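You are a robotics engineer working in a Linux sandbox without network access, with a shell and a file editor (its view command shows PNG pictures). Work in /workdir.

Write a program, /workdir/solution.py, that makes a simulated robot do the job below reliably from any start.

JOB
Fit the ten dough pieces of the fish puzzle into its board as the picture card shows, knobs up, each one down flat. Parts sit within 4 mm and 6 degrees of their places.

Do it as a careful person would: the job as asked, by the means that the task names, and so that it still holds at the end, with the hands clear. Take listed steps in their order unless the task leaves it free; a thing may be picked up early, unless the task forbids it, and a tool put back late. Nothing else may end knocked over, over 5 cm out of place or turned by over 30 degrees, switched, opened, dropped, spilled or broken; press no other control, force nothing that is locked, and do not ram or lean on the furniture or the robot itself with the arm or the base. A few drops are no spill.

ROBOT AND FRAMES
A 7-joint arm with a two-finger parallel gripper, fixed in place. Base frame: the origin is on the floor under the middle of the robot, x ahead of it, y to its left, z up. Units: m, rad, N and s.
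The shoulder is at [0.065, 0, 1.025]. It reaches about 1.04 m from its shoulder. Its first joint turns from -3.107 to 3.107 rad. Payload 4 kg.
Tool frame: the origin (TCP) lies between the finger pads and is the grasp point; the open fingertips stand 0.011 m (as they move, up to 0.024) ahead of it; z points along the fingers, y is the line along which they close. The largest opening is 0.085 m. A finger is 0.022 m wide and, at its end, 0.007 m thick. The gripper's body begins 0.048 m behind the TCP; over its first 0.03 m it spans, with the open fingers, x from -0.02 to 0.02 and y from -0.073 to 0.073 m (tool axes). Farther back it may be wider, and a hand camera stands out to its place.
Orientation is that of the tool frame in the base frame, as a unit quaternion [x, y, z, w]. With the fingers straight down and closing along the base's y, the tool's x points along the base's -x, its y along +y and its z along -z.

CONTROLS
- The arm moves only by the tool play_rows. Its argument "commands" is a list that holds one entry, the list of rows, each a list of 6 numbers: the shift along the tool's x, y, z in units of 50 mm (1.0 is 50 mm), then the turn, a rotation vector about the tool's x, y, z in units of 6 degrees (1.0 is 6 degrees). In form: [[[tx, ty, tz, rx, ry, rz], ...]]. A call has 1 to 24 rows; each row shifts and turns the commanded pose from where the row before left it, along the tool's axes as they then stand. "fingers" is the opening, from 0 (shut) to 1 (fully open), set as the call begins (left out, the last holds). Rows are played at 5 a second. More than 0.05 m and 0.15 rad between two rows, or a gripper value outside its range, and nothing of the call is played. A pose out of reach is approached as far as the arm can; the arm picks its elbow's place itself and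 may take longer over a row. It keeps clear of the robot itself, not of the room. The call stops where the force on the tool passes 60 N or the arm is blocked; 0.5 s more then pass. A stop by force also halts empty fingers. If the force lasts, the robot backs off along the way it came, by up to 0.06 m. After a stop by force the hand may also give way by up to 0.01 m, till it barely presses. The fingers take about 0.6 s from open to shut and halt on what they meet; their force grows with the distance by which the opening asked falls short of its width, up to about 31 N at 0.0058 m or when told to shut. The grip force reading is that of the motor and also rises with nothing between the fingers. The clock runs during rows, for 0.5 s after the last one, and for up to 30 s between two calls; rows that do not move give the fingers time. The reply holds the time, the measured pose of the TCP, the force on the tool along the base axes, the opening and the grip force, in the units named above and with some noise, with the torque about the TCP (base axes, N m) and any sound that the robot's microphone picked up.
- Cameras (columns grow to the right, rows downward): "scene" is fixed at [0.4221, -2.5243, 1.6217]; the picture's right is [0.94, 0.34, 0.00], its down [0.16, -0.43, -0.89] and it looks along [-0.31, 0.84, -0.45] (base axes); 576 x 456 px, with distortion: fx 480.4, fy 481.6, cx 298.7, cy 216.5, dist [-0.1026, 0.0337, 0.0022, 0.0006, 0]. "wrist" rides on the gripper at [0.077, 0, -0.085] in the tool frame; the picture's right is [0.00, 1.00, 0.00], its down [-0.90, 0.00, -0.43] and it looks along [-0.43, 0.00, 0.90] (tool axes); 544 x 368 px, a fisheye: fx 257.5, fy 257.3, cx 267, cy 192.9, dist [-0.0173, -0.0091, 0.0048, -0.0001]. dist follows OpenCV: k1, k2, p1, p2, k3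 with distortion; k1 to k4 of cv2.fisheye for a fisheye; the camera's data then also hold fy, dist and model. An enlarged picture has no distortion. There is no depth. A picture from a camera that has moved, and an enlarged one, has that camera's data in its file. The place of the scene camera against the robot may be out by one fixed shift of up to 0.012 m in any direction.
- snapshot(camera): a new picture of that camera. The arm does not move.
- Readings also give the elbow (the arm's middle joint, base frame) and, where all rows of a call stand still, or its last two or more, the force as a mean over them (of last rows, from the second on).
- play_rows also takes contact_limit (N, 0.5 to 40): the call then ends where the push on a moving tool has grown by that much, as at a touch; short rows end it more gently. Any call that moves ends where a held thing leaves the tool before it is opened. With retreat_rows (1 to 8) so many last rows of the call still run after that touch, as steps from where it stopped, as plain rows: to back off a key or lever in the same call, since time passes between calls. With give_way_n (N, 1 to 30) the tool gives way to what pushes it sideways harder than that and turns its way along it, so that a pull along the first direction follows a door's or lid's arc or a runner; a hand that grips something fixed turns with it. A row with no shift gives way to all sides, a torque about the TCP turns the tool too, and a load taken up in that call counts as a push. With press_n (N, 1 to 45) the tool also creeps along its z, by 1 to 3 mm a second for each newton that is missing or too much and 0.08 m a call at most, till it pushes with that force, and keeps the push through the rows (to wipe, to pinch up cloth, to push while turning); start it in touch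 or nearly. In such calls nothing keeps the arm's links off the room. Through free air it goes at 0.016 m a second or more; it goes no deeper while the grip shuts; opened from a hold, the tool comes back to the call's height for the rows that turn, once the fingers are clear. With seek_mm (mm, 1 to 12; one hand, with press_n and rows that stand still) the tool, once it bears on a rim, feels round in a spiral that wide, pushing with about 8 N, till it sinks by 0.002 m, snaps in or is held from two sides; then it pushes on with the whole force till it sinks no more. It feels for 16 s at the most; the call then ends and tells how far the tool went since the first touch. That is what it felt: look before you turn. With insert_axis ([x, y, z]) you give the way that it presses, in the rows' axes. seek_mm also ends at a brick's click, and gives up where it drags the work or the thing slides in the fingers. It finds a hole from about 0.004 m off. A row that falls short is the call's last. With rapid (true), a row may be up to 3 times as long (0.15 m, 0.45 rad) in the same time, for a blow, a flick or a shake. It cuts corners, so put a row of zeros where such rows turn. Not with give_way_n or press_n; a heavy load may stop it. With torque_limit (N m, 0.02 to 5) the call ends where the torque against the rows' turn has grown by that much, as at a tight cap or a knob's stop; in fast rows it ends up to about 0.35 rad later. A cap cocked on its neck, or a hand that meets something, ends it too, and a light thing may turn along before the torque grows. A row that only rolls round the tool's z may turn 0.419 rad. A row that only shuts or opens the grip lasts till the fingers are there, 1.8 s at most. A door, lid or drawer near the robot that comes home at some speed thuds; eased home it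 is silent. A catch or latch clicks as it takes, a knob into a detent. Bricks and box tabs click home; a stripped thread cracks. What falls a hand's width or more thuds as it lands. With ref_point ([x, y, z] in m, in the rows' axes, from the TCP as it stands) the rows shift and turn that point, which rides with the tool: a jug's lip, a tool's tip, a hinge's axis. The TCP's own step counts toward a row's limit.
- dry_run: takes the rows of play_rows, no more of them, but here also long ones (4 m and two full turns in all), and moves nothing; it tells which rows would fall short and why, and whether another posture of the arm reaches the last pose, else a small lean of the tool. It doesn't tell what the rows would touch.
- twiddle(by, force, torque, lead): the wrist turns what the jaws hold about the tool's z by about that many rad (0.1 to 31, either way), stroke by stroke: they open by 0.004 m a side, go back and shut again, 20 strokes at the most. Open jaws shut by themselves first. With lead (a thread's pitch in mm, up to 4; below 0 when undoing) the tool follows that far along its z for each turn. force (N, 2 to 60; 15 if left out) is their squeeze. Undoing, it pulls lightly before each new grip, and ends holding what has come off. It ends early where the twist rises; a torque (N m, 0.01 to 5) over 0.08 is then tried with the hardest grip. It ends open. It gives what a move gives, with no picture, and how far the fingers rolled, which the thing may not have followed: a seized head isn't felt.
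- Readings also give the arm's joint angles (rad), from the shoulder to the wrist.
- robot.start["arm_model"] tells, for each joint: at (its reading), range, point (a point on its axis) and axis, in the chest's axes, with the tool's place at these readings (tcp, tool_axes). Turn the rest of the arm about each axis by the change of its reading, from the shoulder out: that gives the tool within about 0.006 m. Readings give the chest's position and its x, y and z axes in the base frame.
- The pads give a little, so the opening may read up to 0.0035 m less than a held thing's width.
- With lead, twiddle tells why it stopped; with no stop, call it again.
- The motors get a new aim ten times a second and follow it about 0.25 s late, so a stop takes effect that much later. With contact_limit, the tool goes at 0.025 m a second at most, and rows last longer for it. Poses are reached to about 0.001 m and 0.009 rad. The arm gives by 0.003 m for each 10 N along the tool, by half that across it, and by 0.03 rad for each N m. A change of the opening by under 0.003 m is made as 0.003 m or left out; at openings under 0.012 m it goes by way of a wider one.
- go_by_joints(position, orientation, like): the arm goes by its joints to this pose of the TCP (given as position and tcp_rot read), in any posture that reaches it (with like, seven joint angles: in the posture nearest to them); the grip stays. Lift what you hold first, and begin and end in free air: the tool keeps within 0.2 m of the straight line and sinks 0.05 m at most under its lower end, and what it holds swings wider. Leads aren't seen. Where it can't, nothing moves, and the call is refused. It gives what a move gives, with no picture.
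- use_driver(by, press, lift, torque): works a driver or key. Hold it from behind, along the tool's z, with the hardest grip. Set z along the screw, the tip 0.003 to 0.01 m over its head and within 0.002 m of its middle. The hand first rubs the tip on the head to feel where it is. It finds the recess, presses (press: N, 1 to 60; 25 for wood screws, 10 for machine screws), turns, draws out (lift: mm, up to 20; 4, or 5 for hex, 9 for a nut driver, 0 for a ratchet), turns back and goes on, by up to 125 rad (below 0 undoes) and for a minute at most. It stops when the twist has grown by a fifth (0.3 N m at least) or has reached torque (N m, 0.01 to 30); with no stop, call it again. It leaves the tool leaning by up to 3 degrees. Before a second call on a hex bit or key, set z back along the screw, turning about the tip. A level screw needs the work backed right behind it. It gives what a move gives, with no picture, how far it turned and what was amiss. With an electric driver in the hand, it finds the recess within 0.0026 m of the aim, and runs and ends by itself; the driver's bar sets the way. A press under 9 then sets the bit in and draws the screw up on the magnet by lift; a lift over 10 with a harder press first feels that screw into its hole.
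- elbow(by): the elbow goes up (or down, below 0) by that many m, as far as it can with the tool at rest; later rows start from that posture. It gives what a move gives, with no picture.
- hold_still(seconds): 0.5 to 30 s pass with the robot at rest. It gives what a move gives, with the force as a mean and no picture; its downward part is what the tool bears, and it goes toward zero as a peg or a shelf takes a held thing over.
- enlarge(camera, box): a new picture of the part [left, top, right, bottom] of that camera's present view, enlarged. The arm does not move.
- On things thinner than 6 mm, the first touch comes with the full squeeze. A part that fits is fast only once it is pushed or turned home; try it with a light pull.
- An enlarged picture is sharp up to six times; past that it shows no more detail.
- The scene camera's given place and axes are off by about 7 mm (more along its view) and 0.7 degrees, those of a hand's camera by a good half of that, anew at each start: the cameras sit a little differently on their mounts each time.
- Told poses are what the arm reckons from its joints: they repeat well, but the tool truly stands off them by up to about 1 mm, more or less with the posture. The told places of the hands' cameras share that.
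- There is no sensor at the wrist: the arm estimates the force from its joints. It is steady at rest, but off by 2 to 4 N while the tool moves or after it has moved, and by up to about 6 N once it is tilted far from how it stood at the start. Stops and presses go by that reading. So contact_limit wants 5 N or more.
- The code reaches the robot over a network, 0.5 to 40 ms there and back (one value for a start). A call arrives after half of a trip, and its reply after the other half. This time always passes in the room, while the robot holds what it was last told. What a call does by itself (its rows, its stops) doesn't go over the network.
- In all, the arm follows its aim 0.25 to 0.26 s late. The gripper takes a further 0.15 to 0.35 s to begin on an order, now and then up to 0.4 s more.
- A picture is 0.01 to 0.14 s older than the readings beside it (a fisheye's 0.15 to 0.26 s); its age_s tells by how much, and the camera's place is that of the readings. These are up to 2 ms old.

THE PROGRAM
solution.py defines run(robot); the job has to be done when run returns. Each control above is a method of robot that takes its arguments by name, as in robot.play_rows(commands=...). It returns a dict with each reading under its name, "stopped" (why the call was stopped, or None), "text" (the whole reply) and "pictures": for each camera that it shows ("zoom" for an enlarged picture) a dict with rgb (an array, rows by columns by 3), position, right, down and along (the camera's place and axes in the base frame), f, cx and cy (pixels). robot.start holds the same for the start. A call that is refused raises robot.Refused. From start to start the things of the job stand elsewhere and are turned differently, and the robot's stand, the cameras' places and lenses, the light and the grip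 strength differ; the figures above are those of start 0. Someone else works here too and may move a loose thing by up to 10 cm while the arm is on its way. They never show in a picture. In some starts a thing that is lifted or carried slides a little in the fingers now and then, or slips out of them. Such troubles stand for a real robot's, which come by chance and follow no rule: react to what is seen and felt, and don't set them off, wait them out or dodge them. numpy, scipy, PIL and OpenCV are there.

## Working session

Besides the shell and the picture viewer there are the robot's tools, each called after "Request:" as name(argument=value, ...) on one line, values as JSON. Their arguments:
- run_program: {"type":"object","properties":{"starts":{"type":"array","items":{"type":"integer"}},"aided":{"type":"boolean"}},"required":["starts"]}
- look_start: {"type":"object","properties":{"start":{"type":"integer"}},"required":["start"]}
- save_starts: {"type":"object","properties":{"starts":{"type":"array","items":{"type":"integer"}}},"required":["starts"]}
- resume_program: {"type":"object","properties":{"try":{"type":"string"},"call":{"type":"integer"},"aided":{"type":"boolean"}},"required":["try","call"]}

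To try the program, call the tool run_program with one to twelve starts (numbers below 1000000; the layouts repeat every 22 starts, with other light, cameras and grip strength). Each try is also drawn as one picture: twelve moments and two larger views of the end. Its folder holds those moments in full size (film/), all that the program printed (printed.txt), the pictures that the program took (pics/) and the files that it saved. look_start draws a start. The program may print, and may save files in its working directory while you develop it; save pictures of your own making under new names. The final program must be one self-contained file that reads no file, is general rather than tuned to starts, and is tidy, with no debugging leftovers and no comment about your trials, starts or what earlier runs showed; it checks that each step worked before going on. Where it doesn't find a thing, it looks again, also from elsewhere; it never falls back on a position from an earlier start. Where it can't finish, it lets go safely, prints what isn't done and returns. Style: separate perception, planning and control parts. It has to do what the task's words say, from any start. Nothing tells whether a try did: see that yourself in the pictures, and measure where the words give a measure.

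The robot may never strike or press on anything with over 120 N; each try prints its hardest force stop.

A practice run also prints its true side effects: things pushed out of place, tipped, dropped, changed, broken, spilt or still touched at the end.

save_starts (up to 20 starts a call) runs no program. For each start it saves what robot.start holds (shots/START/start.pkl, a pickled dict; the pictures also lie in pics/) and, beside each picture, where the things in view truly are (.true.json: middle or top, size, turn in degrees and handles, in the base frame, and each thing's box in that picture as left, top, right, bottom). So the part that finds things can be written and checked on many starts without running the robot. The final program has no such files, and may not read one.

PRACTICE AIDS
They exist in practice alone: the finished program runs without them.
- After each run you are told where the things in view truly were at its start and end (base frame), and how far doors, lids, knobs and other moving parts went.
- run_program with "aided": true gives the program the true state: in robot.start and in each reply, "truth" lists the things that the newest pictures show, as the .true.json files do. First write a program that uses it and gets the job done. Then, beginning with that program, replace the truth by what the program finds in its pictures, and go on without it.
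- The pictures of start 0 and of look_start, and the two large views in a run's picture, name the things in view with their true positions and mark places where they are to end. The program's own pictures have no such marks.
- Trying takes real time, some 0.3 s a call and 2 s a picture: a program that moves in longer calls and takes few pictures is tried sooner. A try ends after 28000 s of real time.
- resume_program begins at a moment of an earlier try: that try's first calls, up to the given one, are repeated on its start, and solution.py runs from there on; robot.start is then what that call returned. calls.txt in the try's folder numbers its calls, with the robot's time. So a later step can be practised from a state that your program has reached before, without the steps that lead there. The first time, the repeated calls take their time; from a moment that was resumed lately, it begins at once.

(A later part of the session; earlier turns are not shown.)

```bash
cd /workdir; cat src/d_control.py
```

```text
# ======================================================================
# Control
# ======================================================================

MOST_ROWS = 24
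ROW_UNITS = np.repeat([50 * MM, 6 * DEG], 3)
FULL_OPENING = 85 * MM
OPEN = 28 * MM           # around a knob
RELEASE = 23 * MM        # among the other knobs
PINCH = 10.9 * MM        # on a knob; adjusted from grip to grip
KNOB_STIFFNESS = 1800    # N/m; how the grip force grows as the opening asked shrinks
CREEP_TIME = 3.0         # s; so long the dough gives between the fingers
LEAST_GRIP = 1.0         # N; below it nothing is held
SAFE_GRIP = 1.8          # N; enough for a carry
GOOD_GRIP = 3.8          # N; firm, and still less than dents the dough


class Arm:
    """Moves the hand from stance to stance and works the fingers."""

    def __init__(self, robot, planner):
        self.robot, self.planner = robot, planner
        self.readings = robot.start
        self.stance = planner.stance_of(self.pose())

    def pose(self):
        return tool_pose(self.readings)

    def opening(self):
        return self.readings["grip_width"]

    def grips(self):
        return self.readings["grip_force"] > LEAST_GRIP and 4 * MM < self.opening() < 17 * MM

    def command(self, control, **arguments):
        try:
            self.readings = control(**arguments)
        except self.robot.Refused as refusal:
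            self.abandon(Refusal(f"the robot refused a move ({refusal})"))
        if self.readings["stopped"]:
            print("   STOP", self.readings["grip_width"], self.readings["grip_force"], self.readings["force"], self.readings["position"])  #D
            self.abandon(Setback(f"a move was cut short ({self.readings['stopped']})"))

    def abandon(self, setback):
        self.stance = self.planner.stance_of(self.pose())
        raise setback

    def play(self, rows, **options):
        self.command(self.robot.play_rows, commands=[rows.tolist()], **options)

    def swing(self, pose, posture):
        self.command(self.robot.go_by_joints, position=pose[:3, 3].tolist(), like=list(posture),
                     orientation=Rotation.from_matrix(pose[:3, :3]).as_quat().tolist())

    def rest(self, seconds=0.4, **options):
        self.play(np.zeros((round(5 * seconds), 6)), **options)

    def fingers(self, opening):
        self.rest(0.2, fingers=float(opening / FULL_OPENING))

    def pinch(self, opening):
        """Closes the fingers on dough until it has stopped giving.  Returns how often they jolted meanwhile."""
        for jolts in range(4):
            with suppress(Setback):
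                if not jolts:
                    self.fingers(opening)
                    print("   pinch", round(opening * 1e3, 2), self.opening(), self.readings["grip_force"])  #D
                self.rest(CREEP_TIME)
                print("   steady", self.opening(), self.readings["grip_force"])  #D
                return jolts
        raise Setback("the fingers do not come to rest")

    def expect(self, pose):
        error = difference(self.pose(), pose)
        if np.linalg.norm(error[:3]) > 12 * MM or np.linalg.norm(error[3:]) > 5 * DEG:
            self.abandon(Shortfall("the arm fell short of its aim"))

    def follow(self, way, step, angle, **options):
        """Goes through stances in rows of at most `step` and `angle`."""
        poses = []
        for start, end in zip([self.stance] + way, way):
            count = int(max(np.divide(start.gap(end), (step, angle)))) + 1
            poses += [start.toward(end, share).pose() for share in np.arange(1, count + 1) / count]
        for first in range(0, len(poses), MOST_ROWS):
            leg = [self.pose()] + poses[first:first + MOST_ROWS]
            changes = [difference(np.linalg.inv(pose) @ following, np.eye(4)) for pose, following in zip(leg, leg[1:])]
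            self.play(changes / ROW_UNITS, **options)
            self.expect(leg[-1])
        self.stance = way[-1]

    def settle(self, goal):
        """Makes a short, exact move and comes to rest."""
        try:
            self.swing(goal.pose(), self.readings["joint angles"])
        except Refusal:
            print("   REFUSED settle")  #D
            self.follow([goal], 8 * MM, 2 * DEG)
        self.stance = goal
        self.rest()
        self.expect(goal.pose())

    def rise(self, height):
        if self.stance.point[2] < height - MM:
            self.follow([self.stance.level(height)], 12 * MM, 2 * DEG)

    def folded(self):
        joints = self.readings["joint angles"]
        return joints[5] < 0 or abs(joints[2]) > 1.8 or abs(joints[4]) > 2.4

    def unfold(self):
        """Brings the arm back into its usual posture, high over the table."""
        print("   UNFOLD", self.readings["joint angles"])  #D
        home, posture = self.planner.home()
        with suppress(Setback):
            self.follow(self.planner.route(self.stance, self.stance.at(home.point)), 35 * MM, 7 * DEG)
        self.swing(home.pose(), posture)
        self.stance = home

    def cross(self, goal, height, laden):
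        """Follows the planned way to a stance, and puts the elbow up again whenever it has swung aside."""
        pace = (20 * MM, 4.5 * DEG) if laden else (35 * MM, 7 * DEG)
        way = self.planner.route(self.stance, goal.level(max(goal.point[2], height)))
        for stop in self.planner.stages(self.stance, way):
            self.follow([stop], *pace)
            print("   travel", len(way), np.round(difference(self.pose(), stop.pose()) * K, 1), self.readings["joint angles"])  #D
            if np.linalg.norm(self.planner.raised_elbow(self.pose())[1] - self.readings["elbow"]) > 0.06:
                self.command(self.robot.elbow, by=0.2)
        if goal.point[2] < height:
            self.follow([goal], *pace)
        self.settle(goal)

    def travel(self, goal, height, laden):
        """Goes to a stance, keeping at least at a height.  An empty arm that falls short unfolds and tries again."""
        self.rise(height)
        for afresh in [False] if laden else [self.folded(), True]:
            if afresh:
                self.unfold()
            with suppress(Shortfall):
                return self.cross(goal, height, laden)
            print("   SHORT", self.readings["joint angles"], [line for line in self.readings["text"].split("\n") if "short" in line])  #D
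        self.planner.missed.append(goal)
        raise Setback("the arm does not get there")


class Job:
    """The steps of the job, each one checked by the camera."""

    ATTEMPTS = 12    # carries of one piece

    def __init__(self, robot):
        self.scene = Scene()
        self.camera = Camera(robot, lambda: self.arm.readings)
        self.planner = Planner(robot.start, self.scene, self.camera.in_tool)
        self.arm = Arm(robot, self.planner)
        self.attempts = dict.fromkeys(PIECES, 0)
        self.pinches = [PINCH]      # estimates of the opening that gives a good grip
        self.tighter = dict.fromkeys(PIECES, 0.0)
        self.shunned = {piece: [] for piece in PIECES}
        self.last_seen = {}

    def travel_height(self):
        hold, droop = self.scene.hold, 0
        if hold and tipped(self.held_pose()):
            droop = 2 * hold.piece.radius - KNOB_MIDDLE
        elif hold:
            droop = hold.piece.radius * np.sin(lean_of(self.held_pose()))
        return self.scene.tallest() + TRAVEL_RISE + droop

    def go(self, stance):
        self.arm.travel(stance, self.travel_height(), laden=self.scene.hold is not None)

    def look(self, point, radius):
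        return self.camera.close(self.arm.pose(), point, radius)

    def look_down(self, point, distance, radius, slant=0.0, aside=0.0):
        self.go(self.planner.lookout(point, distance, self.arm.stance, slant, aside))
        return self.look(point, radius)

    # ---- finding things ----

    def first_sight(self):
        """Roughly where the table is; if it isn't in view, looks round for it."""
        turns = [0, 90 * DEG, -90 * DEG]
        while (table := find_table([self.camera.wide(rebalance=True)], self.planner.shoulder)) is None:
            if not turns:
                raise Setback("the table was not found")
            self.go(self.planner.facing(self.arm.stance.point, turns.pop(0), 15 * DEG))
        return table

    def find_work(self):
        """Finds the table, the card and the board."""
        scene, views = self.scene, []
        table = self.first_sight() if scene.table is None else scene.table
        self.arm.fingers(OPEN)
        for stance in self.planner.overviews(table[:3, 3]):
            self.go(stance)
            views.append(self.camera.wide(rebalance=not views))
            seen = find_table(views, self.planner.shoulder)
            scene.table = table if seen is None else seen
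            if scene.card is None:
                scene.card = find_card(views[-1], scene.table)
            if scene.board is None:
                scene.find_board(views[-1])
            if len(views) > 1 and scene.card is not None and scene.board is not None:
                return
        if scene.board is None:
            raise Setback("the board was not found")

    def watch_board(self, view):
        """Updates the board from a view; if it has been moved, finds it again and returns false."""
        if self.scene.track_board(view):
            return True
        wide = self.camera.wide()
        if self.scene.track_board(wide):
            return True
        if not self.scene.find_board(wide):
            if self.scene.hold:
                raise Setback("the board is not where it was")
            for stance in self.planner.overviews(self.scene.table[:3, 3]):
                self.go(stance)
                if self.scene.find_board(self.camera.wide()):
                    break
        return False

    def calibrate(self):
        """Measures how the camera sits on the hand, from views of the board."""
        scene = self.scene
        for _ in range(4):
            views, fits = [], []
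            for stance in self.planner.calibration_stances():
                self.go(stance)
                view = self.look(scene.board[:3, 3], 0.13)
                fit = scene.fit_board(view, scene.board, 10, 6, (14, 8, 4, 2, 1))
                print("   cal", np.round(fit.params * K, 1), round(fit.support, 2), fit.length)  #D
                if fit.support < 0.6 or fit.length < 100:
                    self.watch_board(view)
                    break
                views.append(view)
                fits.append(fit)
            else:
                mount, board, misfit = solve_mount(views, fits)
                print("   mount", np.round(difference(mount, np.eye(4)) * K, 2), np.round(board[:3, 3], 4), round(misfit, 2))  #D
                if misfit < 2.5:
                    self.camera.mount, scene.board, scene.height = mount, board, board[2, 3]
                    return
                scene.board = fits[-1].pose
        raise Setback("the views of the board do not agree")

    def examine(self, colour, point):
        """Takes a close look at a patch of colour, and from more sides if it doesn't lie flat on the table."""
        scene = self.scene
        above = self.look_down(point, 0.2, 0.11)
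        patch = scene.patch_near(above, colour, point)
        if patch is None:
            return
        point = patch.mean(0)
        if scene.board_gap(point) > 0.02 and scene.identify(above, colour, point):
            return
        scene.track_board(above)
        views = [above, self.look_down(point, 0.2, 0.1, slant=25 * DEG)]
        if scene.triangulate(views, colour, point):
            return
        views.append(self.look_down(point, 0.2, 0.1, slant=25 * DEG, aside=110 * DEG))
        if not scene.find_tumbled(views, colour, point):
            scene.strays.append((colour, point))

    def spot(self):
        """Looks for the missing pieces from where the hand is.  Returns the patches of colour that stay unclear."""
        scene, view = self.scene, self.camera.wide()
        unclear = []
        for colour in dict.fromkeys(piece.colour for piece in scene.missing()):
            for patch in scene.patches(view, colour, scene.table[:3, 3], 0.56, 3 * MM):
                point = patch.mean(0)
                if scene.lacks(colour) and not (
                        scene.board_gap(point) > 0.02 and scene.identify(self.look(point, 0.06), colour, point)):
                    unclear.append((colour, point))
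        return unclear

    def search(self):
        """Looks for the missing pieces, first where they were last seen and then all over the table."""
        scene, planner = self.scene, self.planner
        nearby = [planner.lookout(self.last_seen[piece], 0.28, self.arm.stance)
                  for piece in scene.missing() if piece in self.last_seen]
        scene.strays, examined = [], []
        for number, stance in enumerate(nearby + planner.overviews(scene.table[:3, 3])):
            if not scene.missing():
                return
            self.go(stance)
            unclear = self.spot()
            for colour, point in unclear if nearby or number > 1 else []:
                if scene.lacks(colour) and sum(np.linalg.norm(point - other) < 0.03 for other in examined) < 2:
                    examined.append(point)
                    self.examine(colour, point)

    def inspect(self, piece, pose):
        """Checks from above that a piece lies flat at a pose."""
        scene = self.scene
        scene.forget(piece)
        scene.loose[piece], self.last_seen[piece] = pose, pose[:3, 3]
        local = np.linalg.inv(scene.board) @ pose
        view = self.look_down(pose[:3, 3] + PIECE_TOP * UP, 0.18, 0.09)
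        if scene.board_gap(pose[:3, 3]) == 0:
            self.watch_board(view)
            pose = scene.board @ local
        sighting = scene.sight_flat(view, piece, pose)
        if sighting:
            scene.record(piece, sighting)
        else:
            scene.forget(piece)
            self.examine(piece.colour, pose[:3, 3] + PIECE_TOP * UP)

    # ---- handling a piece ----

    def squeeze(self, piece):
        """Closes the fingers on a knob, and learns from the force how far to close them next time."""
        width = min(self.scene.width(piece, self.scene.pinched[piece]) + 0.03, 1)
        opening = width * (np.mean(self.pinches) - self.tighter[piece])
        jolted = self.arm.pinch(opening)
        force = self.arm.readings["grip_force"]
        if not jolted and width == 1 and not self.tighter[piece] and LEAST_GRIP < force < 2 * GOOD_GRIP:
            self.pinches.append(opening + (force - GOOD_GRIP) / KNOB_STIFFNESS)
        if force < SAFE_GRIP:
            self.tighter[piece] += 0 if jolted else (1.5 - force / SAFE_GRIP) * MM
            raise Setback("the grip is too weak")

    def pick(self, piece, stance):
        """Pinches a piece's knob, measures how it sits in the fingers, and lifts it."""
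        scene, arm = self.scene, self.arm
        point = self.last_seen[piece] = scene.loose[piece][:3, 3]
        self.go(stance.raised(SPOT_HEIGHT))
        arm.fingers(OPEN)
        if not scene.track_loose(self.look(point + PIECE_TOP * UP, 0.07), piece):
            scene.forget(piece)
            raise Setback("it is not where it was")
        pose = scene.loose[piece]
        arm.settle(stance.at(knob_of(pose)))
        scene.pinched[piece] = arm.pose()[:3, 1] @ pose[:3, :3]
        try:
            self.squeeze(piece)
            if not scene.take_hold(self.look(point + PIECE_TOP * UP, 0.065), piece):
                raise Setback("it is not between the fingers")
        except Setback as setback:
            print(f"The {piece.name}: {setback}.")
            self.release()
            self.inspect(piece, pose)
            return False
        arm.rise(max(self.travel_height(), arm.stance.point[2] + 0.04))
        return True

    def held_pose(self):
        return self.arm.pose() @ self.scene.hold.pose

    def bring(self, goal, rise):
        """Moves the held piece to a height over a level pose."""
        self.arm.settle(self.arm.stance.moving(self.scene.hold, frame(rise * UP) @ goal))

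    def release(self):
        self.arm.fingers(RELEASE)
        self.arm.rest()
        self.scene.hold = None
        self.arm.rise(self.travel_height())

    def lay_down(self, stance, goal):
        """Puts the held piece on the table."""
        scene, piece = self.scene, self.scene.hold.piece
        self.go(stance.level(self.travel_height()))
        scene.track_hold(self.look(self.held_pose()[:3, 3], 0.075))
        self.bring(goal, 0.03)
        self.bring(goal, piece.radius * np.sin(lean_of(self.held_pose())) + 0.5 * MM)
        self.release()
        self.inspect(piece, goal)

    def align(self, aside):
        """Brings the held piece just over its seat, shifted by `aside`, and returns that seat."""
        scene, piece = self.scene, self.scene.hold.piece
        for _ in range(7):
            held = self.held_pose()
            view = self.look((held[:3, 3] + carry_points(scene.board, piece.place[:3, 3])) / 2, 0.095)
            if scene.track_hold(view) is None:
                raise Setback("it is not seen in the fingers")
            if not self.watch_board(view):
                stance = self.arm.stance.moving(scene.hold, scene.board @ piece.place)
                if not np.isfinite(self.planner.strain(stance)):
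                    raise Setback("its seat is out of reach with this grip")
                self.go(stance.level(self.travel_height()))
                continue
            scene.track_seated(view)
            seat = frame(aside) @ scene.board @ best_seat(piece, scene.hold.shape, scene)
            held = self.held_pose()
            slide = np.linalg.norm(knob_of(held) - self.arm.stance.point)
            askew = abs(held[:3, 2] @ hand_axes(view.tool)[:, 1])
            error = difference(held, frame(HOVER * UP) @ seat)
            print("   align", np.round(error * K, 2), "seat", np.round(difference(np.linalg.inv(scene.board) @ seat, piece.place) * K, 2)[[0, 1, 5]], "slide %.1f" % (slide * 1e3), self.arm.readings["grip_force"])  #D
            if slide > 5 * MM or askew > 3 * DEG or lean_of(held) > 12 * DEG:
                raise Setback("it has slid in the fingers")
            miss = np.linalg.norm(error[:2]) + abs(error[5]) * piece.radius + abs(error[2]) / 4
            if miss > 0.8 * MM:
                self.bring(seat, HOVER)
            if miss < 1.5 * MM:
                return seat
        raise Setback("it does not come to rest over its seat")

    def seat(self, stance):
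        """Lowers the held piece into its seat.  If it catches on an edge, tries again farther from that side."""
        scene, arm, piece = self.scene, self.arm, self.scene.hold.piece
        self.go(stance.level(self.travel_height()))
        aside = np.zeros(3)
        for _ in range(3):
            seat = self.align(aside)
            over, hold = arm.stance, scene.hold
            self.bring(seat, 5.5 * MM)
            lifted = scene.track_hold(self.look(seat[:3, 3] + PIECE_TOP * UP, 0.065))
            print("   half down", lifted, arm.readings["grip_force"], arm.readings["force"])  #D
            if lifted is None or lifted < 1.5 * MM:
                scene.hold = hold    # it was seen better above the board's shade
                self.bring(seat, 0.3 * MM)
                print("   floor", np.round(difference(self.held_pose(), seat) * K, 2), np.round(difference(np.linalg.inv(scene.board) @ self.held_pose(), piece.place) * K, 2)[[0, 1, 5]], np.round(np.linalg.inv(arm.pose())[:3] @ np.r_[knob_of(self.held_pose()), 1] * 1e3, 2))  #D
                self.release()
                self.inspect(piece, seat)
                return
            aside += 0.6 * MM * unit(self.held_pose()[:3, 2] * (1, 1, 0))
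            arm.settle(over.raised(8 * MM))
        raise Setback("it catches on an edge")

    def pick_by_faces(self, piece, carry):
        """Pinches the raised edge of a piece that has tipped over."""
        scene, arm = self.scene, self.arm
        pose = scene.loose[piece]
        self.last_seen[piece] = pose[:3, 3]
        arm.fingers(OPEN + 18 * MM * np.sin(abs(lean_of(pose) - lean_of(carry.stopover))))
        self.go(carry.start.backed(SPOT_HEIGHT))
        scene.forget(piece)
        arm.follow([carry.start, carry.end], 5 * MM, 2 * DEG, contact_limit=8)
        scene.pinched[piece] = UP
        print("   edge", np.round(np.array(carry.start[1:]) / DEG), round(lean_of(pose) / DEG))  #D
        arm.pinch(scene.width(piece, UP) * np.mean(self.pinches) * PIECE_TOP / (2 * KNOB_RADIUS))
        if not arm.grips():
            raise Setback("its edge is not between the fingers")
        scene.hold = Hold(piece, np.linalg.inv(arm.pose()) @ carry.stopover, scene.shapes[piece])

    def tip_back(self):
        """Stands a piece that is held by its faces on the table at a slant, and lets it sink down flat."""
        arm, piece = self.arm, self.scene.hold.piece
        stance = self.planner.tipping_back(arm.stance)
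        self.go(stance)
        self.last_seen[piece] = np.r_[self.held_pose()[:2, 3], self.scene.height]
        arm.fingers(RELEASE)
        self.scene.hold = None
        arm.follow([stance.backed(SPOT_HEIGHT)], 4 * MM, 2 * DEG)

    def set_aside(self):
        self.arm.rise(self.travel_height())
        if tipped(self.held_pose()):
            self.tip_back()
        else:
            self.lay_down(*self.planner.setting_down(self.arm.stance))

    def set_down_here(self):
        """Lowers the held piece until it rests on what is below."""
        with suppress(Setback):
            self.arm.follow([self.arm.stance.level(self.scene.height + KNOB_MIDDLE)], 4 * MM, 2 * DEG, contact_limit=5)
        self.release()

    def recover(self):
        """After a setback, lays down what is still held and gets the hand clear."""
        scene, arm = self.scene, self.arm
        for unload in (self.set_aside, self.set_aside, self.set_down_here, self.release):
            try:
                arm.rest()
                if scene.hold:
                    self.last_seen[scene.hold.piece] = np.r_[arm.stance.point[:2], scene.height]
                if scene.hold and arm.grips():
                    unload()
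                else:
                    self.release()
                return
            except Setback as setback:
                print(f"While recovering, {setback}.")

    # ---- the whole job ----

    def next_carry(self):
        """The piece to move next and its carry: first what isn't flat on the table, then what is easiest."""
        scene = self.scene
        waiting = [piece for piece in scene.loose if self.attempts[piece] < self.ATTEMPTS]
        in_the_way = [piece for piece in waiting if not scene.on_table(piece)]
        for group in (in_the_way, waiting):
            carries = [(piece, self.planner.carry(piece, self.shunned[piece])) for piece in group]
            carries = [(piece, carry) for piece, carry in carries
                       if carry and (carry.stopover is not None or not scene.blocked(piece))]
            if carries:
                return min(carries, key=lambda entry: entry[1].cost - 2 * scene.loose[entry[0]][2, 3] / PIECE_TOP)
        return None, None

    def move(self, piece, carry):
        if tipped(self.scene.loose[piece]):
            self.pick_by_faces(piece, carry)
            self.set_aside()
        elif self.pick(piece, carry.start):
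            if carry.stopover is None:
                self.shunned[piece].append(self.scene.pinched[piece])
                self.seat(carry.end)
            else:
                self.lay_down(carry.end, carry.stopover)

    def fit_pieces(self):
        """Carries pieces until all that can be found are seated."""
        while True:
            self.search()
            piece, carry = self.next_carry()
            if piece is None:
                return
            self.attempts[piece] += 1
            print("CARRY", piece.name, round(carry.cost, 1), round(carry.start.tilt / DEG), carry.stopover is not None, "t", self.arm.readings["t"])  #D
            try:
                self.move(piece, carry)
            except Setback as setback:
                print(f"The {piece.name}: {setback}.")
                self.recover()

    def check_board(self):
        """Looks at the whole board once more from high over it, and closely at each piece that is in doubt."""
        scene = self.scene
        for _ in range(2):
            centre = scene.board[:3, 3]
            self.go(self.planner.lookout(centre, 0.27, self.planner.facing(centre)))
            if self.watch_board(self.look(centre, 0.15)):
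                break
        unsure = {}
        for piece, local in scene.seated.items():
            pose = scene.board @ local
            sighting = scene.sight_flat(self.look(pose[:3, 3] + PIECE_TOP * UP, 0.06), piece, pose)
            if not (sighting and scene.in_place(piece, sighting.pose)):
                unsure[piece] = local
        for piece, local in unsure.items():
            self.inspect(piece, scene.board @ local)

    def run(self):
        calibrated = False
        for _ in range(4):
            try:
                if not calibrated:
                    self.find_work()
                    self.calibrate()
                    calibrated = True
                self.fit_pieces()
                self.check_board()
                if len(self.scene.seated) == len(PIECES):
                    break
            except Setback as setback:
                print(f"Setback: {setback}.")
                self.recover()
        left = [piece.name for piece in PIECES if piece not in self.scene.seated]
        print(f"Not in place: {', '.join(left)}." if left else "All ten pieces are down flat in their places.")


def run(robot):
    Job(robot).run()
```

```bash
cd /workdir; cat src/c_planning.py; cat src/z_dev.py
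```

```text
# ======================================================================
# Planning
# ======================================================================

TRAVEL_RISE = 43 * MM    # of the grip point over the tallest piece, empty or with a piece
SPOT_HEIGHT = 35 * MM    # over a knob, for the last look at it
HOVER = 15.5 * MM        # of a piece over its seat, just clear of its neighbours


class Stance(namedtuple("Stance", "point yaw tilt bank", defaults=[0.0])):
    """A hand pose, given by the point where a held knob's middle is.

    The camera sits on the side opposite to `yaw`.  A positive `tilt` about the
    closing axis points the fingers toward the camera's side and leaves the pads upright.
    `bank` is the slope of the closing axis.
    """

    def pose(self):
        ahead = np.array([np.cos(self.yaw), np.sin(self.yaw), 0])
        axes = turn(self.bank * ahead) @ np.c_[-ahead, np.cross(UP, ahead), -UP] @ turn([0, self.tilt, 0])
        # The lowest corner of the fingertips stays a fixed way under the knob's middle.
        across = -4 * MM * np.clip(self.tilt / (20 * DEG), -1, 1)
        corner = (FINGER_HALF_WIDTH - abs(across)) * abs(np.sin(self.tilt))
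        depth = (9.5 * MM - corner) / np.cos(self.tilt)
        return frame(self.point - axes @ [across, 0, FINGERTIP - depth], axes)

    def at(self, point):
        return self._replace(point=np.array(point, float))

    def raised(self, by):
        return self.at(self.point + by * UP)

    def backed(self, by):
        return self.at(self.point - by * self.pose()[:3, 2])

    def level(self, z):
        return self.at([*self.point[:2], z])

    def toward(self, other, share):
        return Stance(*(a + share * (b - a) for a, b in zip(self, other)))

    def gap(self, other):
        """How far another stance is: distance and angle."""
        return np.linalg.norm(other.point - self.point), np.linalg.norm(np.subtract(other[1:], self[1:]))

    def bringing(self, local, target):
        """The stance turned the same way that has a point of the tool frame at a target."""
        return self.at(self.point + target - carry_points(self.pose(), local))

    def moving(self, hold, goal):
        """The nearest stance that has a held piece at a level pose."""
        held = self.pose() @ hold.pose
        up = held[:3, 2] @ hand_axes(self.pose())
        tilt = self.tilt - np.arctan2(up[0], up[2])
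        turned = Stance(self.point, self.yaw + wrap(yaw_of(goal) - yaw_of(held)), tilt)
        return turned.bringing(hold.pose[:3, 3], goal[:3, 3])


def best_seat(piece, shape, scene):
    """The pose in the board's frame that leaves a held piece the most room on all sides."""
    own = hull(piece.outline, carry_outline(shape, piece.outline))
    samples = np.concatenate([rim_samples(outline, 2 * MM, 4 * MM)[0] for outline in
                              (piece.outline, carry_outline(shape, piece.outline))])
    samples = samples[depth_in(own, samples) < 1.5 * MM]
    others = [carry_outline(scene.seated[other] @ scene.shapes[other] if other in scene.seated else other.place,
                            other.outline) for other in PIECES if other is not piece]

    def pose_at(x):
        return nudged(piece.place, np.array([x[0], x[1], 0, 0, 0, x[2] / piece.radius]) * MM)

    def crowding(x):
        points = carry_outline(pose_at(x), samples)
        room = np.min([depth_in(RECESS, points)] + [-depth_in(other, points) for other in others], 0)
        return np.r_[np.exp(-room / MM), 0.2 * x]

    def slopes(x):
        return np.array([crowding(x + 0.01 * axis) - crowding(x - 0.01 * axis) for axis in np.eye(3)]).T / 0.02

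    return pose_at(least_squares(crowding, np.zeros(3), slopes, bounds=(-1.5, 1.5), xtol=0.01, max_nfev=10).x)


def bulge(piece, shape, direction):
    """How far a piece of some shape stands out of its own outline when it is squashed along a direction."""
    squashed = carry_outline(shape + squash(direction, GRIP_SQUASH), piece.outline)
    return max(-depth_in(piece.outline, rim_samples(squashed, 2 * MM, 0.1 * piece.radius)[0]).min(), 0)


# One carry: its cost, the stances at both ends, and the pose on the table it ends at (None: the seat).
Carry = namedtuple("Carry", "cost start end stopover")


class Planner:
    """Chooses hand poses and ways that the arm reaches, clear of the room and the card."""

    TILTS = np.array([-10, 0, 8, 16, 24, 32, 40, 48, 55]) * DEG
    YAWS = np.arange(0, 360, 10) * DEG
    SEAT_TILT = 33 * DEG     # beyond it the fingers would meet the neighbours' knobs
    BANK = 38 * DEG          # beyond it the knuckles would

    def __init__(self, start, scene, camera_in_tool):
        model = start["arm_model"]
        points = np.array(model["point"])
        self.shoulder = points[1] + start["chest position"]
        self.upper_arm = np.linalg.norm(points[3] - points[1])
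        self.forearm = np.linalg.norm(points[5] - points[3])
        self.hand = np.linalg.norm(model["tcp"] - points[5])
        self.scene = scene
        self.eye = camera_in_tool[:3, 3]
        self.missed = []     # stances that the arm did not get to

    # ---- the arm's reach ----

    def azimuth(self, point):
        return np.arctan2(*(point - self.shoulder)[1::-1])

    def radius(self, point):
        return np.linalg.norm((point - self.shoulder)[:2])

    def around(self, azimuth, radius, z):
        return np.r_[self.shoulder[:2] + radius * np.array([np.cos(azimuth), np.sin(azimuth)]), z]

    def unwound(self, point, yaw):
        """The same direction, counted so that the last joint stays inside its range."""
        middle = self.azimuth(point) - np.pi
        return middle + wrap(yaw - middle)

    def facing(self, point, turned=0.0, tilt=0.0):
        """A stance with the camera on the far side, or turned away from that by an angle."""
        return Stance(np.array(point, float), self.azimuth(point) - np.pi + turned, tilt)

    def stance_of(self, pose):
        """The stance of a tool pose."""
        ahead = hand_axes(pose)[:, 0]
        yaw = self.unwound(pose[:3, 3], np.arctan2(ahead[1], ahead[0]))
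        tilt = np.arctan2(-pose[:3, 2] @ ahead, -pose[:3, 0] @ ahead)
        return Stance(np.zeros(3), yaw, tilt, np.arcsin(pose[2, 1])).bringing(np.zeros(3), pose[:3, 3])

    def raised_elbow(self, pose):
        """The wrist and the highest place of the elbow for a tool pose."""
        wrist = pose[:3, 3] - self.hand * pose[:3, 2]
        span = np.linalg.norm(wrist - self.shoulder)
        along = (wrist - self.shoulder) / span
        foot = (span ** 2 + self.upper_arm ** 2 - self.forearm ** 2) / (2 * span)
        rise = np.sqrt(max(self.upper_arm ** 2 - foot ** 2, 0))
        return wrist, self.shoulder + foot * along + rise * unit(UP - along[2] * along)

    def card_room(self, points):
        """How far points are from the card and the space behind it."""
        if self.scene.card is None:
            return np.ones(len(points))
        x, y, z = carry_points(np.linalg.inv(self.scene.card), points).T
        before = z * np.sin(CARD_LEAN) - y * np.cos(CARD_LEAN)
        return np.max([abs(x) - CARD_HALF_WIDTH, z - CARD_HEIGHT, before], 0)

    def clearance(self, pose):
        """The least room between the hand and the card or what may stand beside and behind the table."""
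        centres, table = carry_points(pose, HAND[:, :3]), self.scene.table
        room = self.card_room(centres)
        if table is not None:
            x, y, _ = carry_points(np.linalg.inv(table), centres).T
            room = np.minimum(room, np.minimum(TABLE_HALF[0] - abs(x), TABLE_HALF[1] - y) + 15 * MM)
        return (room - HAND[:, 3]).min()

    def strain(self, stance):
        """How awkward a stance is; infinite where it is out of reach or too near to something."""
        pose = stance.pose()
        wrist, elbow = self.raised_elbow(pose)
        spare = self.upper_arm + self.forearm - np.linalg.norm(wrist - self.shoulder)
        if not 0.014 < spare < 0.44:
            return np.inf
        forearm, fingers = unit(wrist - elbow), pose[:3, 2]
        bend = np.arccos(forearm @ fingers)
        hinge = unit(np.cross(fingers, forearm))
        roll = np.arctan2(-np.cross(hinge, pose[:3, 1]) @ fingers, hinge @ pose[:3, 1])
        plain_roll = np.pi + stance.yaw - self.azimuth(wrist)
        roll = abs(plain_roll + wrap(roll - plain_roll))
        room = self.clearance(pose)
        if roll > 2.75 or not 0.25 < bend < 1.9 or room < 0:
            return np.inf
        excess = np.array([(0.06 - spare) / 0.03, (roll - 2.0) / 0.5, (bend - 1.6) / 0.3,
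                           (0.65 - bend) / 0.15, (0.04 - room) / 0.02])
        misses = sum(np.less(stance.gap(other), (0.07, 25 * DEG)).all() for other in self.missed)
        return (np.maximum(excess, 0) ** 2).sum() + 6 * misses

    # ---- ways ----

    def home(self):
        """A stance high over the table, and joint angles near to the arm's usual posture there."""
        azimuth = 0.0 if self.scene.table is None else self.azimuth(self.scene.table[:3, 3])
        return self.facing(self.around(azimuth, 0.45, TABLE_HEIGHT + 0.32)), (azimuth, 0.5, 0, 1.3, 0, 1.4, 0)

    def hubs(self, start, end):
        """Stances by way of which the hand may go from one stance to another."""
        middle = (start.point + end.point) / 2
        centre = middle if self.scene.table is None else self.scene.table[:3, 3]
        height = max(start.point[2], end.point[2]) + 0.025
        points = [np.r_[stance.point[:2], height] for stance in (start, end)]
        points += [self.around(self.azimuth(near), radius, height)
                   for near in (centre, middle) for radius in (0.42, 0.56, 0.72)]
        yaws = [start.yaw, end.yaw] + [self.facing(centre, turned * DEG).yaw for turned in (-70, 70)]
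        tilts = [start.tilt, start.tilt - 16 * DEG] if self.scene.hold else [start.tilt, end.tilt, 0.0]
        hubs = [Stance(point, yaw, tilt) for point in points for yaw in yaws for tilt in tilts]
        return [hub for hub in hubs if np.isfinite(self.strain(hub))]

    def route(self, start, end):
        """Waypoints from one stance to another along which the arm and a held piece have room."""
        allowed = max([cost for cost in map(self.strain, (start, end)) if np.isfinite(cost)], default=0)
        tightest = min(self.clearance(start.pose()), self.clearance(end.pose()), 0.02)
        needed = min(*self.card_room(np.array([start.point, end.point])), 0.07 if self.scene.hold else 0.04)

        def length(first, second):
            return np.dot((3, 0.2), first.gap(second))

        def toll(first, second):
            shares = np.linspace(0, 1, int(length(first, second) / 0.08) + 4)[1:-1]
            stances = [first.toward(second, share) for share in shares]
            worst = min(max(map(self.strain, stances)) - allowed, 30)
            short = max(tightest - min(self.clearance(stance.pose()) for stance in stances),
                        needed - self.card_room(np.array([stance.point for stance in stances])).min())
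            return max(worst, 0) + 2000 * max(short - 2 * MM, 0)

        # A best-first search; a leg's toll is worked out only once its turn has come.
        stops = [start, end, *self.hubs(start, end)]
        queue, reached = [(0.0, 0.0, True, [0])], set()
        while True:
            rank, cost, tolled, way = heappop(queue)
            if way[-1] in reached:
                continue
            here = stops[way[-1]]
            if not tolled:
                extra = toll(stops[way[-2]], here)
                heappush(queue, (rank + extra, cost + extra, True, way))
            elif here is end:
                if cost > 6: print("   ROUTE cost", round(cost, 1), len(way) - 1)  #D
                return [stops[number] for number in way[1:]]
            else:
                reached.add(way[-1])
                for number, stop in enumerate(stops):
                    further = cost + length(here, stop) + 0.4
                    heappush(queue, (further + length(stop, end), further, False, way + [number]))

    def stages(self, start, way):
        """More waypoints on a way, so that the hand never turns far against the arm: that swings the elbow out."""
        for first, second in zip([start] + way, way):
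            twist = second.yaw - first.yaw - wrap(self.azimuth(second.point) - self.azimuth(first.point))
            count = int(abs(twist) / (35 * DEG)) + 1
            yield from (first.toward(second, share) for share in np.arange(1, count + 1) / count)

    # ---- looking ----

    def eased(self, stance):
        """The stance, or one nearer to the robot if it is awkward."""
        inward = -unit((stance.point - self.shoulder) * (1, 1, 0))
        return min((stance.at(stance.point + by * inward) for by in np.arange(0, 0.2, 0.01)),
                   key=lambda trial: self.strain(trial) + 30 * np.linalg.norm(trial.point - stance.point))

    def overviews(self, centre):
        """Stances from which the whole table is seen, the most useful ones first."""
        places = ((0, 0.52, 0.37, 0, 23), (-20, 0.5, 0.27, 0, 23), (0, 0.45, 0.32, 0, 0), (15, 0.5, 0.27, 0, 23),
                  (0, 0.42, 0.22, 90, 10), (0, 0.42, 0.22, -90, 10), (0, 0.65, 0.36, 0, 35))
        return [self.eased(self.facing(self.around(self.azimuth(centre) + aside * DEG, radius, TABLE_HEIGHT + rise),
                                       turned * DEG, tilt * DEG))
                for aside, radius, rise, turned, tilt in places]

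    def calibration_stances(self):
        """Stances over the board that differ in turn, tilt and height."""
        ways = ((0, 24, 0.16), (-90, 0, 0.14), (-90, 24, 0.2), (0, 0, 0.12), (90, 0, 0.2), (90, 24, 0.14))
        for turned, tilt, rise in ways:
            yield self.eased(self.facing(self.scene.board[:3, 3] + rise * UP, turned * DEG, tilt * DEG))

    def lookout(self, point, distance, like, slant=0.0, aside=0.0):
        """A stance whose camera sees a point past the fingers, at a slant from above.

        If it can be, it is turned by `aside`, either way, from another stance.
        """
        sight = self.eye + distance * np.array([-np.sin(12 * DEG), 0, np.cos(12 * DEG)])
        wanted = 12 * DEG + slant
        trials = [Stance(point, self.unwound(point, like.yaw + by), tilt).bringing(sight, point)
                  for by in np.arange(0, 360, 20) * DEG for tilt in wanted + np.array([0, -10, 10, 20, 35]) * DEG]
        return min(trials, key=lambda trial: self.strain(trial) + ((trial.tilt - wanted) / (8 * DEG)) ** 2
                   + (0.5 + aside) * (abs(trial.yaw - like.yaw) - aside) ** 2)

    # ---- carrying ----

    def grip_costs(self, pose, yaws):
        """The cost of working at a piece's pose for each yaw (rows) and tilt (columns)."""
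        point = knob_of(pose)
        costs = np.array([[self.strain(Stance(point, self.unwound(point, yaw), tilt))
                           for tilt in self.TILTS] for yaw in yaws])
        sideways = pose[1, 2] * np.cos(yaws) - pose[0, 2] * np.sin(yaws)
        return costs + ((self.TILTS - 18 * DEG) / (25 * DEG)) ** 2 + (sideways[:, None] / (5 * DEG)) ** 2

    def transfer(self, source, goal, costs, stopover=None):
        """The best carry from one pose to another, given the costs of the grips at the first."""
        start, end = knob_of(source), knob_of(goal)
        turned = self.YAWS + yaw_of(goal) - yaw_of(source)
        turning = self.unwound(end, turned) - self.unwound(start, self.YAWS)
        costs = costs + self.grip_costs(goal, turned) + 0.1 * turning[:, None] ** 2
        row, column = np.unravel_index(costs.argmin(), costs.shape)
        return Carry(costs[row, column], Stance(start, self.unwound(start, self.YAWS[row]), self.TILTS[column]),
                     Stance(end, self.unwound(end, turned[row]), self.TILTS[column]), stopover)

    def closing_lines(self, pose):
        """The line along which the fingers close for each yaw, in the frame of a piece at a pose."""
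        yaws = self.YAWS - yaw_of(pose)
        return np.c_[-np.sin(yaws), np.cos(yaws), np.zeros(len(yaws))]

    def pick_costs(self, piece, source):
        """Like the grip costs; a grip that would deepen a dent costs more."""
        widths = np.array([self.scene.width(piece, line) for line in self.closing_lines(source)])
        return self.grip_costs(source, self.YAWS) + (widths.max() - widths[:, None]) / 0.08

    def seating(self, piece, source, shunned=()):
        """The best carry of a piece into its seat.  Closing lines that are `shunned` cost more."""
        lines = self.closing_lines(source)
        bulges = np.array([bulge(piece, self.scene.shapes[piece], line) for line in lines])
        extra = (bulges ** 2 - bulges.min() ** 2) / (0.6 * MM) ** 2
        extra += sum(1.5 * (abs(lines @ line) > 0.95) for line in shunned)
        costs = self.pick_costs(piece, source) + extra[:, None]
        costs[:, self.TILTS > self.SEAT_TILT] = np.inf
        return self.transfer(source, self.scene.board @ piece.place, costs)

    def free_spot(self, piece, near):
        """A bare place on the table, easy to reach and near a point, where a piece can be laid down."""
        scene = self.scene
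        x, y = np.meshgrid(*(np.linspace(0.09 - half, half - 0.09, 36) for half in TABLE_HALF))
        local = np.c_[x.ravel(), y.ravel()]
        spots = at_height(carry_outline(scene.table, local), scene.height)
        rooms = [(TABLE_HALF - abs(local)).min(1) - 0.02, self.card_room(spots) - 0.02,
                 [scene.board_gap(spot) for spot in spots]]
        rooms += [np.linalg.norm(spots - pose[:3, 3], axis=1) - other.radius
                  for other, pose in scene.loose.items() if other is not piece]
        short = np.maximum(piece.radius + 0.02 - np.min(rooms, 0), 0)
        awkward = np.array([self.radius(spot) - 0.5 for spot in spots])
        costs = (short / 0.005) ** 2 + (awkward / 0.06) ** 2 + 4 * np.linalg.norm(spots - near, axis=1)
        return spots[costs.argmin()]

    def laying_down(self, piece, source):
        """The best carry of a piece to a free spot, from which it is then easy to seat."""
        spot = self.free_spot(piece, source[:3, 3])
        costs = self.pick_costs(piece, source)
        options = []
        for yaw in np.arange(0, 360, 60) * DEG:
            goal = flat(*spot, yaw_of(self.scene.board) + yaw)
            carry = self.transfer(source, goal, costs, goal)
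            if np.isfinite(carry.cost):
                options.append(carry._replace(cost=carry.cost + min(self.seating(piece, goal).cost, 50)))
        return min(options, key=lambda carry: carry.cost, default=None)

    def setting_down(self, stance):
        """A stance near the present one and a pose on the table for the piece that is held."""
        spot = self.free_spot(self.scene.hold.piece, stance.point)
        goals = [flat(*spot, yaw) for yaw in self.YAWS]
        ends = [stance.moving(self.scene.hold, goal) for goal in goals]
        ends = [end._replace(yaw=self.unwound(spot, end.yaw)) for end in ends]
        return min(zip(ends, goals), key=lambda pair: self.strain(pair[0]) + 0.3 * (pair[0].yaw - stance.yaw) ** 2)

    def edge_grip(self, piece, source):
        """The best way to take a tipped piece by both faces, at its raised edge.

        Between the two stances the open fingers swing it up about its lowest corner, into line with the pads.
        """
        outline = carry_outline(self.scene.shapes[piece], piece.outline)
        normals = edge_normals(outline)
        pivot = min(carry_points(source, piece.corners), key=lambda corner: corner[2])
        options = []
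        for closing, tilt, most in product((source[:3, 2], -source[:3, 2]), self.TILTS, np.linspace(0, self.BANK, 5)):
            yaw = self.unwound(pivot, np.arctan2(-closing[0], closing[1]))
            slope = np.arcsin(closing[2])
            bank = np.clip(slope, -most, most)
            outward = unit(-Stance(pivot, yaw, tilt, slope).pose()[:3, 2] @ source[:3, :2])
            edge = 1 / (normals @ outward / (normals * outline).sum(1)).max()
            point = np.r_[max(edge - 3 * MM, 19 * MM) * outward, PIECE_TOP / 2]
            swing = turn((bank - slope) * np.array([np.cos(yaw), np.sin(yaw), 0]))
            swung = frame(pivot, swing) @ frame(-pivot) @ source
            start, end = (Stance(carry_points(pose, point), yaw, tilt, bank) for pose in (source, swung))
            cost = self.strain(start) + (tilt / (15 * DEG)) ** 2 + ((bank - slope) / (12 * DEG)) ** 2
            options.append(Carry(cost, start, end, swung))
        return min(options, key=lambda carry: carry.cost)

    def tipping_back(self, stance):
        """A stance near the present one that stands a piece held by its faces on the table, leaning knob up."""
        piece, pose, shape = self.scene.hold
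        spot = self.free_spot(piece, stance.point)
        ends = [Stance(spot, self.unwound(spot, yaw), stance.tilt, np.sign(pose[1, 2]) * self.BANK)
                .bringing(pose[:3, 3], spot) for yaw in self.YAWS]
        lowest = carry_points(ends[0].pose() @ pose @ shape, piece.corners)[:, 2].min()
        return min((end.raised(self.scene.height + MM - lowest) for end in ends),
                   key=lambda end: self.strain(end) + 0.3 * (end.yaw - stance.yaw) ** 2)

    def carry(self, piece, shunned):
        """The next carry of a loose piece: straight into its seat if that is easy, else by way of the table."""
        source = self.scene.loose[piece]
        if tipped(source):
            carry = self.edge_grip(piece, source)
            return carry if np.isfinite(carry.cost) else None
        options = [self.seating(piece, source, shunned)] if self.scene.on_table(piece) else []
        if not options or options[0].cost > 9:
            detour = self.laying_down(piece, source)
            options += [detour._replace(cost=detour.cost + 5)] if detour else []
        best = min(options, key=lambda carry: carry.cost, default=None)
        return best if best and np.isfinite(best.cost) else None


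import pickle, builtins, time, traceback
K = np.array([1e3, 1e3, 1e3, 57.3, 57.3, 57.3])
np.set_printoptions(precision=3, suppress=True, linewidth=200, legacy='1.25')
def show(s): return f"{np.round(s.fit.params*np.r_[K,100],2)} {s.fit.support:.2f} {s.fit.length}+{s.fit.extra}"
_LOG = []
_out = open('out.txt', 'w')
def print(*a, **k):
    builtins.print(*a, file=_out, flush=True)
    if not str(a[0]).startswith(('  ', 'CARRY')): builtins.print(*a)
class Proxy:
    def __init__(s, robot): s.r = robot; s.start = robot.start; s.Refused = robot.Refused; s.n = 0; s.last = robot.start
    def __getattr__(s, name):
        def call(**kw):
            r = getattr(s.r, name)(**kw); s.n += 1
            if name in ('snapshot', 'enlarge'):
                sc = s.job.scene; ix = PIECES.index
                pic = dict(r['pictures']['wrist' if name == 'snapshot' else 'zoom']); pic['rgb'] = cv2.imencode('.png', pic['rgb'])[1]
                _LOG.append(dict(n=s.n, pic=pic, truth=r.get('truth'), grip=s.last['grip_width'], gf=s.last['grip_force'], tool=s.job.camera.view(r['pictures']['wrist' if name == 'snapshot' else 'zoom']).tool, told=s.job.camera.view(r['pictures']['wrist' if name == 'snapshot' else 'zoom']).told, gains=s.job.camera.gains, mount=s.job.camera.mount,
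                    tag=[f.name for f in traceback.extract_stack() if f.name not in ('call', 'close', 'wide', 'look', 'look_down')][-1],
                    scene=dict(height=sc.height, table=sc.table, card=sc.card, board=sc.board, hold=sc.hold and (ix(sc.hold.piece), *sc.hold[1:]),
                               **{k: {ix(p): v for p, v in getattr(sc, k).items()} for k in ('loose', 'seated', 'shapes', 'pinched')})))
                print('  pic', len(_LOG) - 1, _LOG[-1]['tag'], 'call', s.n, 't', s.last['t'])
            else: s.last = r
            return r
        return call
def run(robot):
    p = Proxy(robot); p.job = Job(p); t = time.time()
    try: p.job.run()
    finally:
        pickle.dump(_LOG, open('log.pkl', 'wb')); sc = p.job.scene
        builtins.print('calls', p.n, 'pics', len(_LOG), 'real %.0f' % (time.time() - t), 'attempts', list(p.job.attempts.values()))
        if sc.seated: builtins.print('worst offset', np.round(np.max([q.offset(v) for q, v in sc.seated.items()], 0) * [1e3, 57.3], 2))
```

```bash
cd /workdir; cat dev/base.py; cat dev/t_table.py; head -30 runs/083_start85/out.txt; ls runs/083_start85/pics | head
```

```text
import sys,time,glob,pickle; sys.path.insert(0,'/workdir')
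import numpy as np
K=np.array([1e3,1e3,1e3,57.3,57.3,57.3])
for f in ('src/a_model.py','src/b1_view.py','src/b2_chart.py','src/b3_scene.py','src/c_planning.py'): exec(open('/workdir/'+f).read())
_h=open('/workdir/dev/x_head.py').read(); exec(_h[_h.index('def truth_pose'):])
np.set_printoptions(precision=2,suppress=True,linewidth=190,legacy='1.25')
def show(s): return f"{np.round(s.fit.params*np.r_[K,100],2)} {s.fit.support:.2f} {s.fit.length}+{s.fit.extra}"
def load(run):
    run=glob.glob('/workdir/runs/'+run)[0]
    L=pickle.load(open(run+'/log.pkl','rb')); W={}
    for l in L:
        class A: truth=l['truth']
        old=dict(W); upd(A,W); l['W']=dict(W); l['fresh']={k for k in W if W[k] is not old.get(k)}
    return L
def view_of(L,i):
    l=L[i]; p=dict(l['pic']); p['rgb']=cv2.imdecode(p['rgb'],1)
    c=camera_pose(p); return View(p,l['gains'],l.get('told',c),l['mount'],l['tool'],l['grip'])
def scene_of(L,i):
    d=L[i]['scene']; s=Scene(); s.height=d['height']; s.table=d['table'][0] if isinstance(d['table'],tuple) else d['table']; s.card=d['card']; s.board=d['board']
    s.hold=d['hold'] and Hold(PIECES[d['hold'][0]],*d['hold'][1:])
    for k in ('loose','seated','shapes','pinched'): setattr(s,k,{PIECES[j]:v for j,v in d[k].items()})
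    return s
def image(v,k=1): return cv2.resize(np.uint8(np.clip(v.rgb*1.2,0,255)),None,fx=k,fy=k)
def save(name,ims,cols=3):
    h=max(i.shape[0] for i in ims); w=max(i.shape[1] for i in ims); rows=-(-len(ims)//cols); o=np.zeros((rows*h,min(cols,len(ims))*w,3),np.uint8)
    for n,i in enumerate(ims): o[n//cols*h:n//cols*h+i.shape[0],n%cols*w:n%cols*w+i.shape[1]]=i
    cv2.imwrite(name,o[...,::-1])
def draw(v,rim,pose,solids=(),board=None,im=None,k=1):
    if im is None: im=image(v,k)
    P=carry_points(pose,rim.silhouette(carry_points(np.linalg.inv(pose),v.eye))[0]); h=v.hidden(P,solids)
    if board is not None: h|=v.sunken(P,board)
    for q,hh in zip(v.pixels(P),h):
        if abs(q).max()<5000: cv2.circle(im,tuple(np.int32((q*k+(k-1)/2)*16)),14,(255,0,255) if hh else (0,255,255),-1,cv2.LINE_AA,4)
    return im
def edges(v,rim,colour,pose,obscured,reach=1,im=None,k=1):
    """yellow: expected silhouette, green: agreeing edges, red: others"""
    if im is None: im=image(v,k)
    P=carry_points(pose,rim.silhouette(carry_points(np.linalg.inv(pose),v.eye))[0]); out=rim.silhouette(carry_points(np.linalg.inv(pose),v.eye))[1]@np.linalg.inv(pose[:3,:3])
    h=obscured(v,P+0.8*MM*out); t=Trace(v,Feature(rim,colour,obscured),pose,reach*MM)
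    def dot(q,c):
        if abs(q).max()<5000: cv2.circle(im,tuple(np.int32((q*k+(k-1)/2)*16)),20,c,-1,cv2.LINE_AA,4)
    for q,hh in zip(v.pixels(P),h):
        if not hh: dot(q,(0,0,0))
    if len(t.edges):
        for q,m,tol in zip(t.edges,t.misses(pose),t.tolerance): dot(q,(0,255,255) if abs(m)<1.8*tol else (255,0,255))
    return im
def piece_edges(S,v,piece,pose,shape,**k):
    sol=S.solids(v,but=piece)+[knob_solid(pose)]
    return edges(v,piece.rim,piece.colour,pose@shape,lambda v,p:v.hidden(p,sol)|v.sunken(p,S.board),**k)
def board_edges(S,v,pose,**k):
    sol=S.solids(v); return edges(v,BOARD_RIM,'wood',pose,lambda v,p:v.hidden(p,sol),**k)

def cases_of(runs,word):
    for r in runs:
      for d in sorted(glob.glob('/workdir/runs/'+r)):
        L=load(d.split('/')[-1]); seen=set()
        for t in open(d+'/out.txt').read().split('\n'):
            w=t.split()
            if w and w[0]=='pic': i=int(w[1])
            if w and w[0]==word and i not in seen: seen.add(i); yield d.split('/')[-1],L,i,t

def layout(s):
    d=pickle.load(open('/workdir/dev/layouts.pkl','rb'))[s]; sc=Scene(); sc.table=d['table'][0]; sc.card=d['card']; sc.board=d['board']
    sc.loose={PIECES[i]:v for i,v in d['loose'].items()}
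    return sc,Planner(d['start'],sc,frame((0.0767,0,-0.0847)))
PAL=np.array([(160,180,140),(255,255,255),(200,150,90),(255,255,0),(255,120,0),(255,0,0),(255,130,180),(0,160,0),(0,80,255),(130,0,200)],np.uint8)
def labels(v): return PAL[classify(cv2.blur(v.rgb,(3,3)),v.ceiling)]
TABLE_RGB=np.array(SURFACES['table'],float)
exec(open('/workdir/dev/base.py').read())
cv2.setNumThreads(1)
from multiprocessing import Pool
O=pickle.load(open('/workdir/dev/overviews.pkl','rb'))
SH=np.array([.065,0,1.025]); HALF=np.array([.419,.337])
ref={}
for s,o in O.items(): ref.setdefault(s%22,[]).append(o['table'][0][:2,3])
ref={k:np.median(v,0) for k,v in ref.items()}
IN_TOOL=np.linalg.inv(O[66]['pics'][0][1])@camera_pose(O[66]['pics'][0][0])
def views_of(o,which,level):
    k=1 if level is None else level*o['gains'][1]
    src=[(o['first'],camera_pose(o['first'])@np.linalg.inv(IN_TOOL),.085)] if which=='first' else o['pics']
    vs=[]
    for i,(p,tool,grip) in enumerate(src):
        p=dict(p); p['rgb']=np.uint8(np.clip(p['rgb']*float(k),0,255))
        if i==0: g=table_balance(p['rgb'])
        vs.append(View(p,g,camera_pose(p),np.eye(4),tool,grip))
    return vs
  pic 0 first_sight call 1 t 0.0
   travel 1 [0.1 0.1 0.1 0.2 0.1 0. ] [0.614, 0.442, -0.072, 1.381, -0.07, 1.349, 1.878]
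   travel 1 [ 0.1 -0.5  0.1  0.1  0.1 -0.2] [0.613, 0.396, 0.021, 1.36, -0.209, 1.347, 1.388]
   travel 1 [-0.   0.6  0.1 -0.1 -0.  -0.1] [0.716, 0.29, 0.154, 1.435, -0.267, 1.213, 0.836]
   travel 1 [-0.6 -0.  -0.1  0.  -0.3  0.2] [0.915, 0.194, 0.239, 1.497, -0.077, 1.052, 0.079]
  pic 1 find_work call 9 t 9.4
   find board 0.4 0.28 119
   travel 1 [-0.2 -1.  -0.6  0.2 -0.  -0.1] [0.654, 0.222, 0.351, 1.801, -0.154, 0.735, 0.155]
  pic 2 find_work call 13 t 14.0
   find board 0.23 0.33 51
   travel 1 [-0.3 -0.3  0.5  0.  -0.1  0.1] [0.864, 0.332, 0.199, 1.396, -0.065, 1.417, 0.079]
  pic 3 find_work call 17 t 18.1
   find board 0.18 0.0 0
   travel 1 [-0.4  0.   0.5 -0.3 -0.  -0.2] [1.038, 0.215, 0.061, 1.794, -0.026, 0.735, 0.035]
  pic 4 find_work call 21 t 22.0
   find board 0.25 0.09 24
   travel 1 [-0.3  0.7 -0.4  0.5 -0.   0.2] [0.644, 0.251, -0.166, 1.787, -0.209, 0.846, 0.763]
   travel 1 [ 0.1 -0.4  0.1  0.   0.2  0.1] [0.48, 0.323, -0.232, 1.726, -0.188, 1.012, 1.272]
   travel 1 [ 0.  -0.3  0.3 -0.1 -0.1 -0. ] [0.382, 0.374, -0.293, 1.7, -0.075, 1.098, 1.688]
  pic 5 find_work call 27 t 28.2
   find board 0.19 0.0 0
   travel 1 [ 0.4  0.3  0.4  0.2 -0.2  0.3] [0.449, 0.305, -0.197, 1.792, -0.124, 0.979, 1.223]
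   travel 1 [-1.   0.   0.2 -0.   0.3  0.2] [0.569, 0.255, -0.096, 1.857, -0.101, 0.895, 0.663]
   travel 1 [-0.   0.1  0.4 -0.  -0.3 -0.2] [0.733, 0.229, 0.009, 1.89, 0.0, 0.845, 0.014]
   travel 1 [-0.2  0.   0.2 -0.1  0.3 -0.2] [0.883, 0.248, 0.11, 1.862, 0.08, 0.892, -0.611]
   travel 1 [ 0.3  0.1  0.3 -0.1 -0.3  0.1] [1.011, 0.291, 0.213, 1.806, 0.12, 0.974, -1.178]
   travel 1 [ 0.4 -0.2 -0.6  0.4  0.2  0. ] [1.077, 0.354, 0.312, 1.723, 0.068, 1.086, -1.646]
  pic 6 find_work call 36 t 39.6
   find board 0.18 0.0 0
   travel 1 [-0.2  0.2  0.9  0.2  0.  -0.1] [1.073, 0.384, 0.229, 1.539, 0.232, 1.11, -1.267]
000_scene.json
000_scene.png
000_wrist.json
000_wrist.png
001_wrist.json
001_wrist.png
010_wrist.json
010_wrist.png
015_wrist.json
015_wrist.png
```

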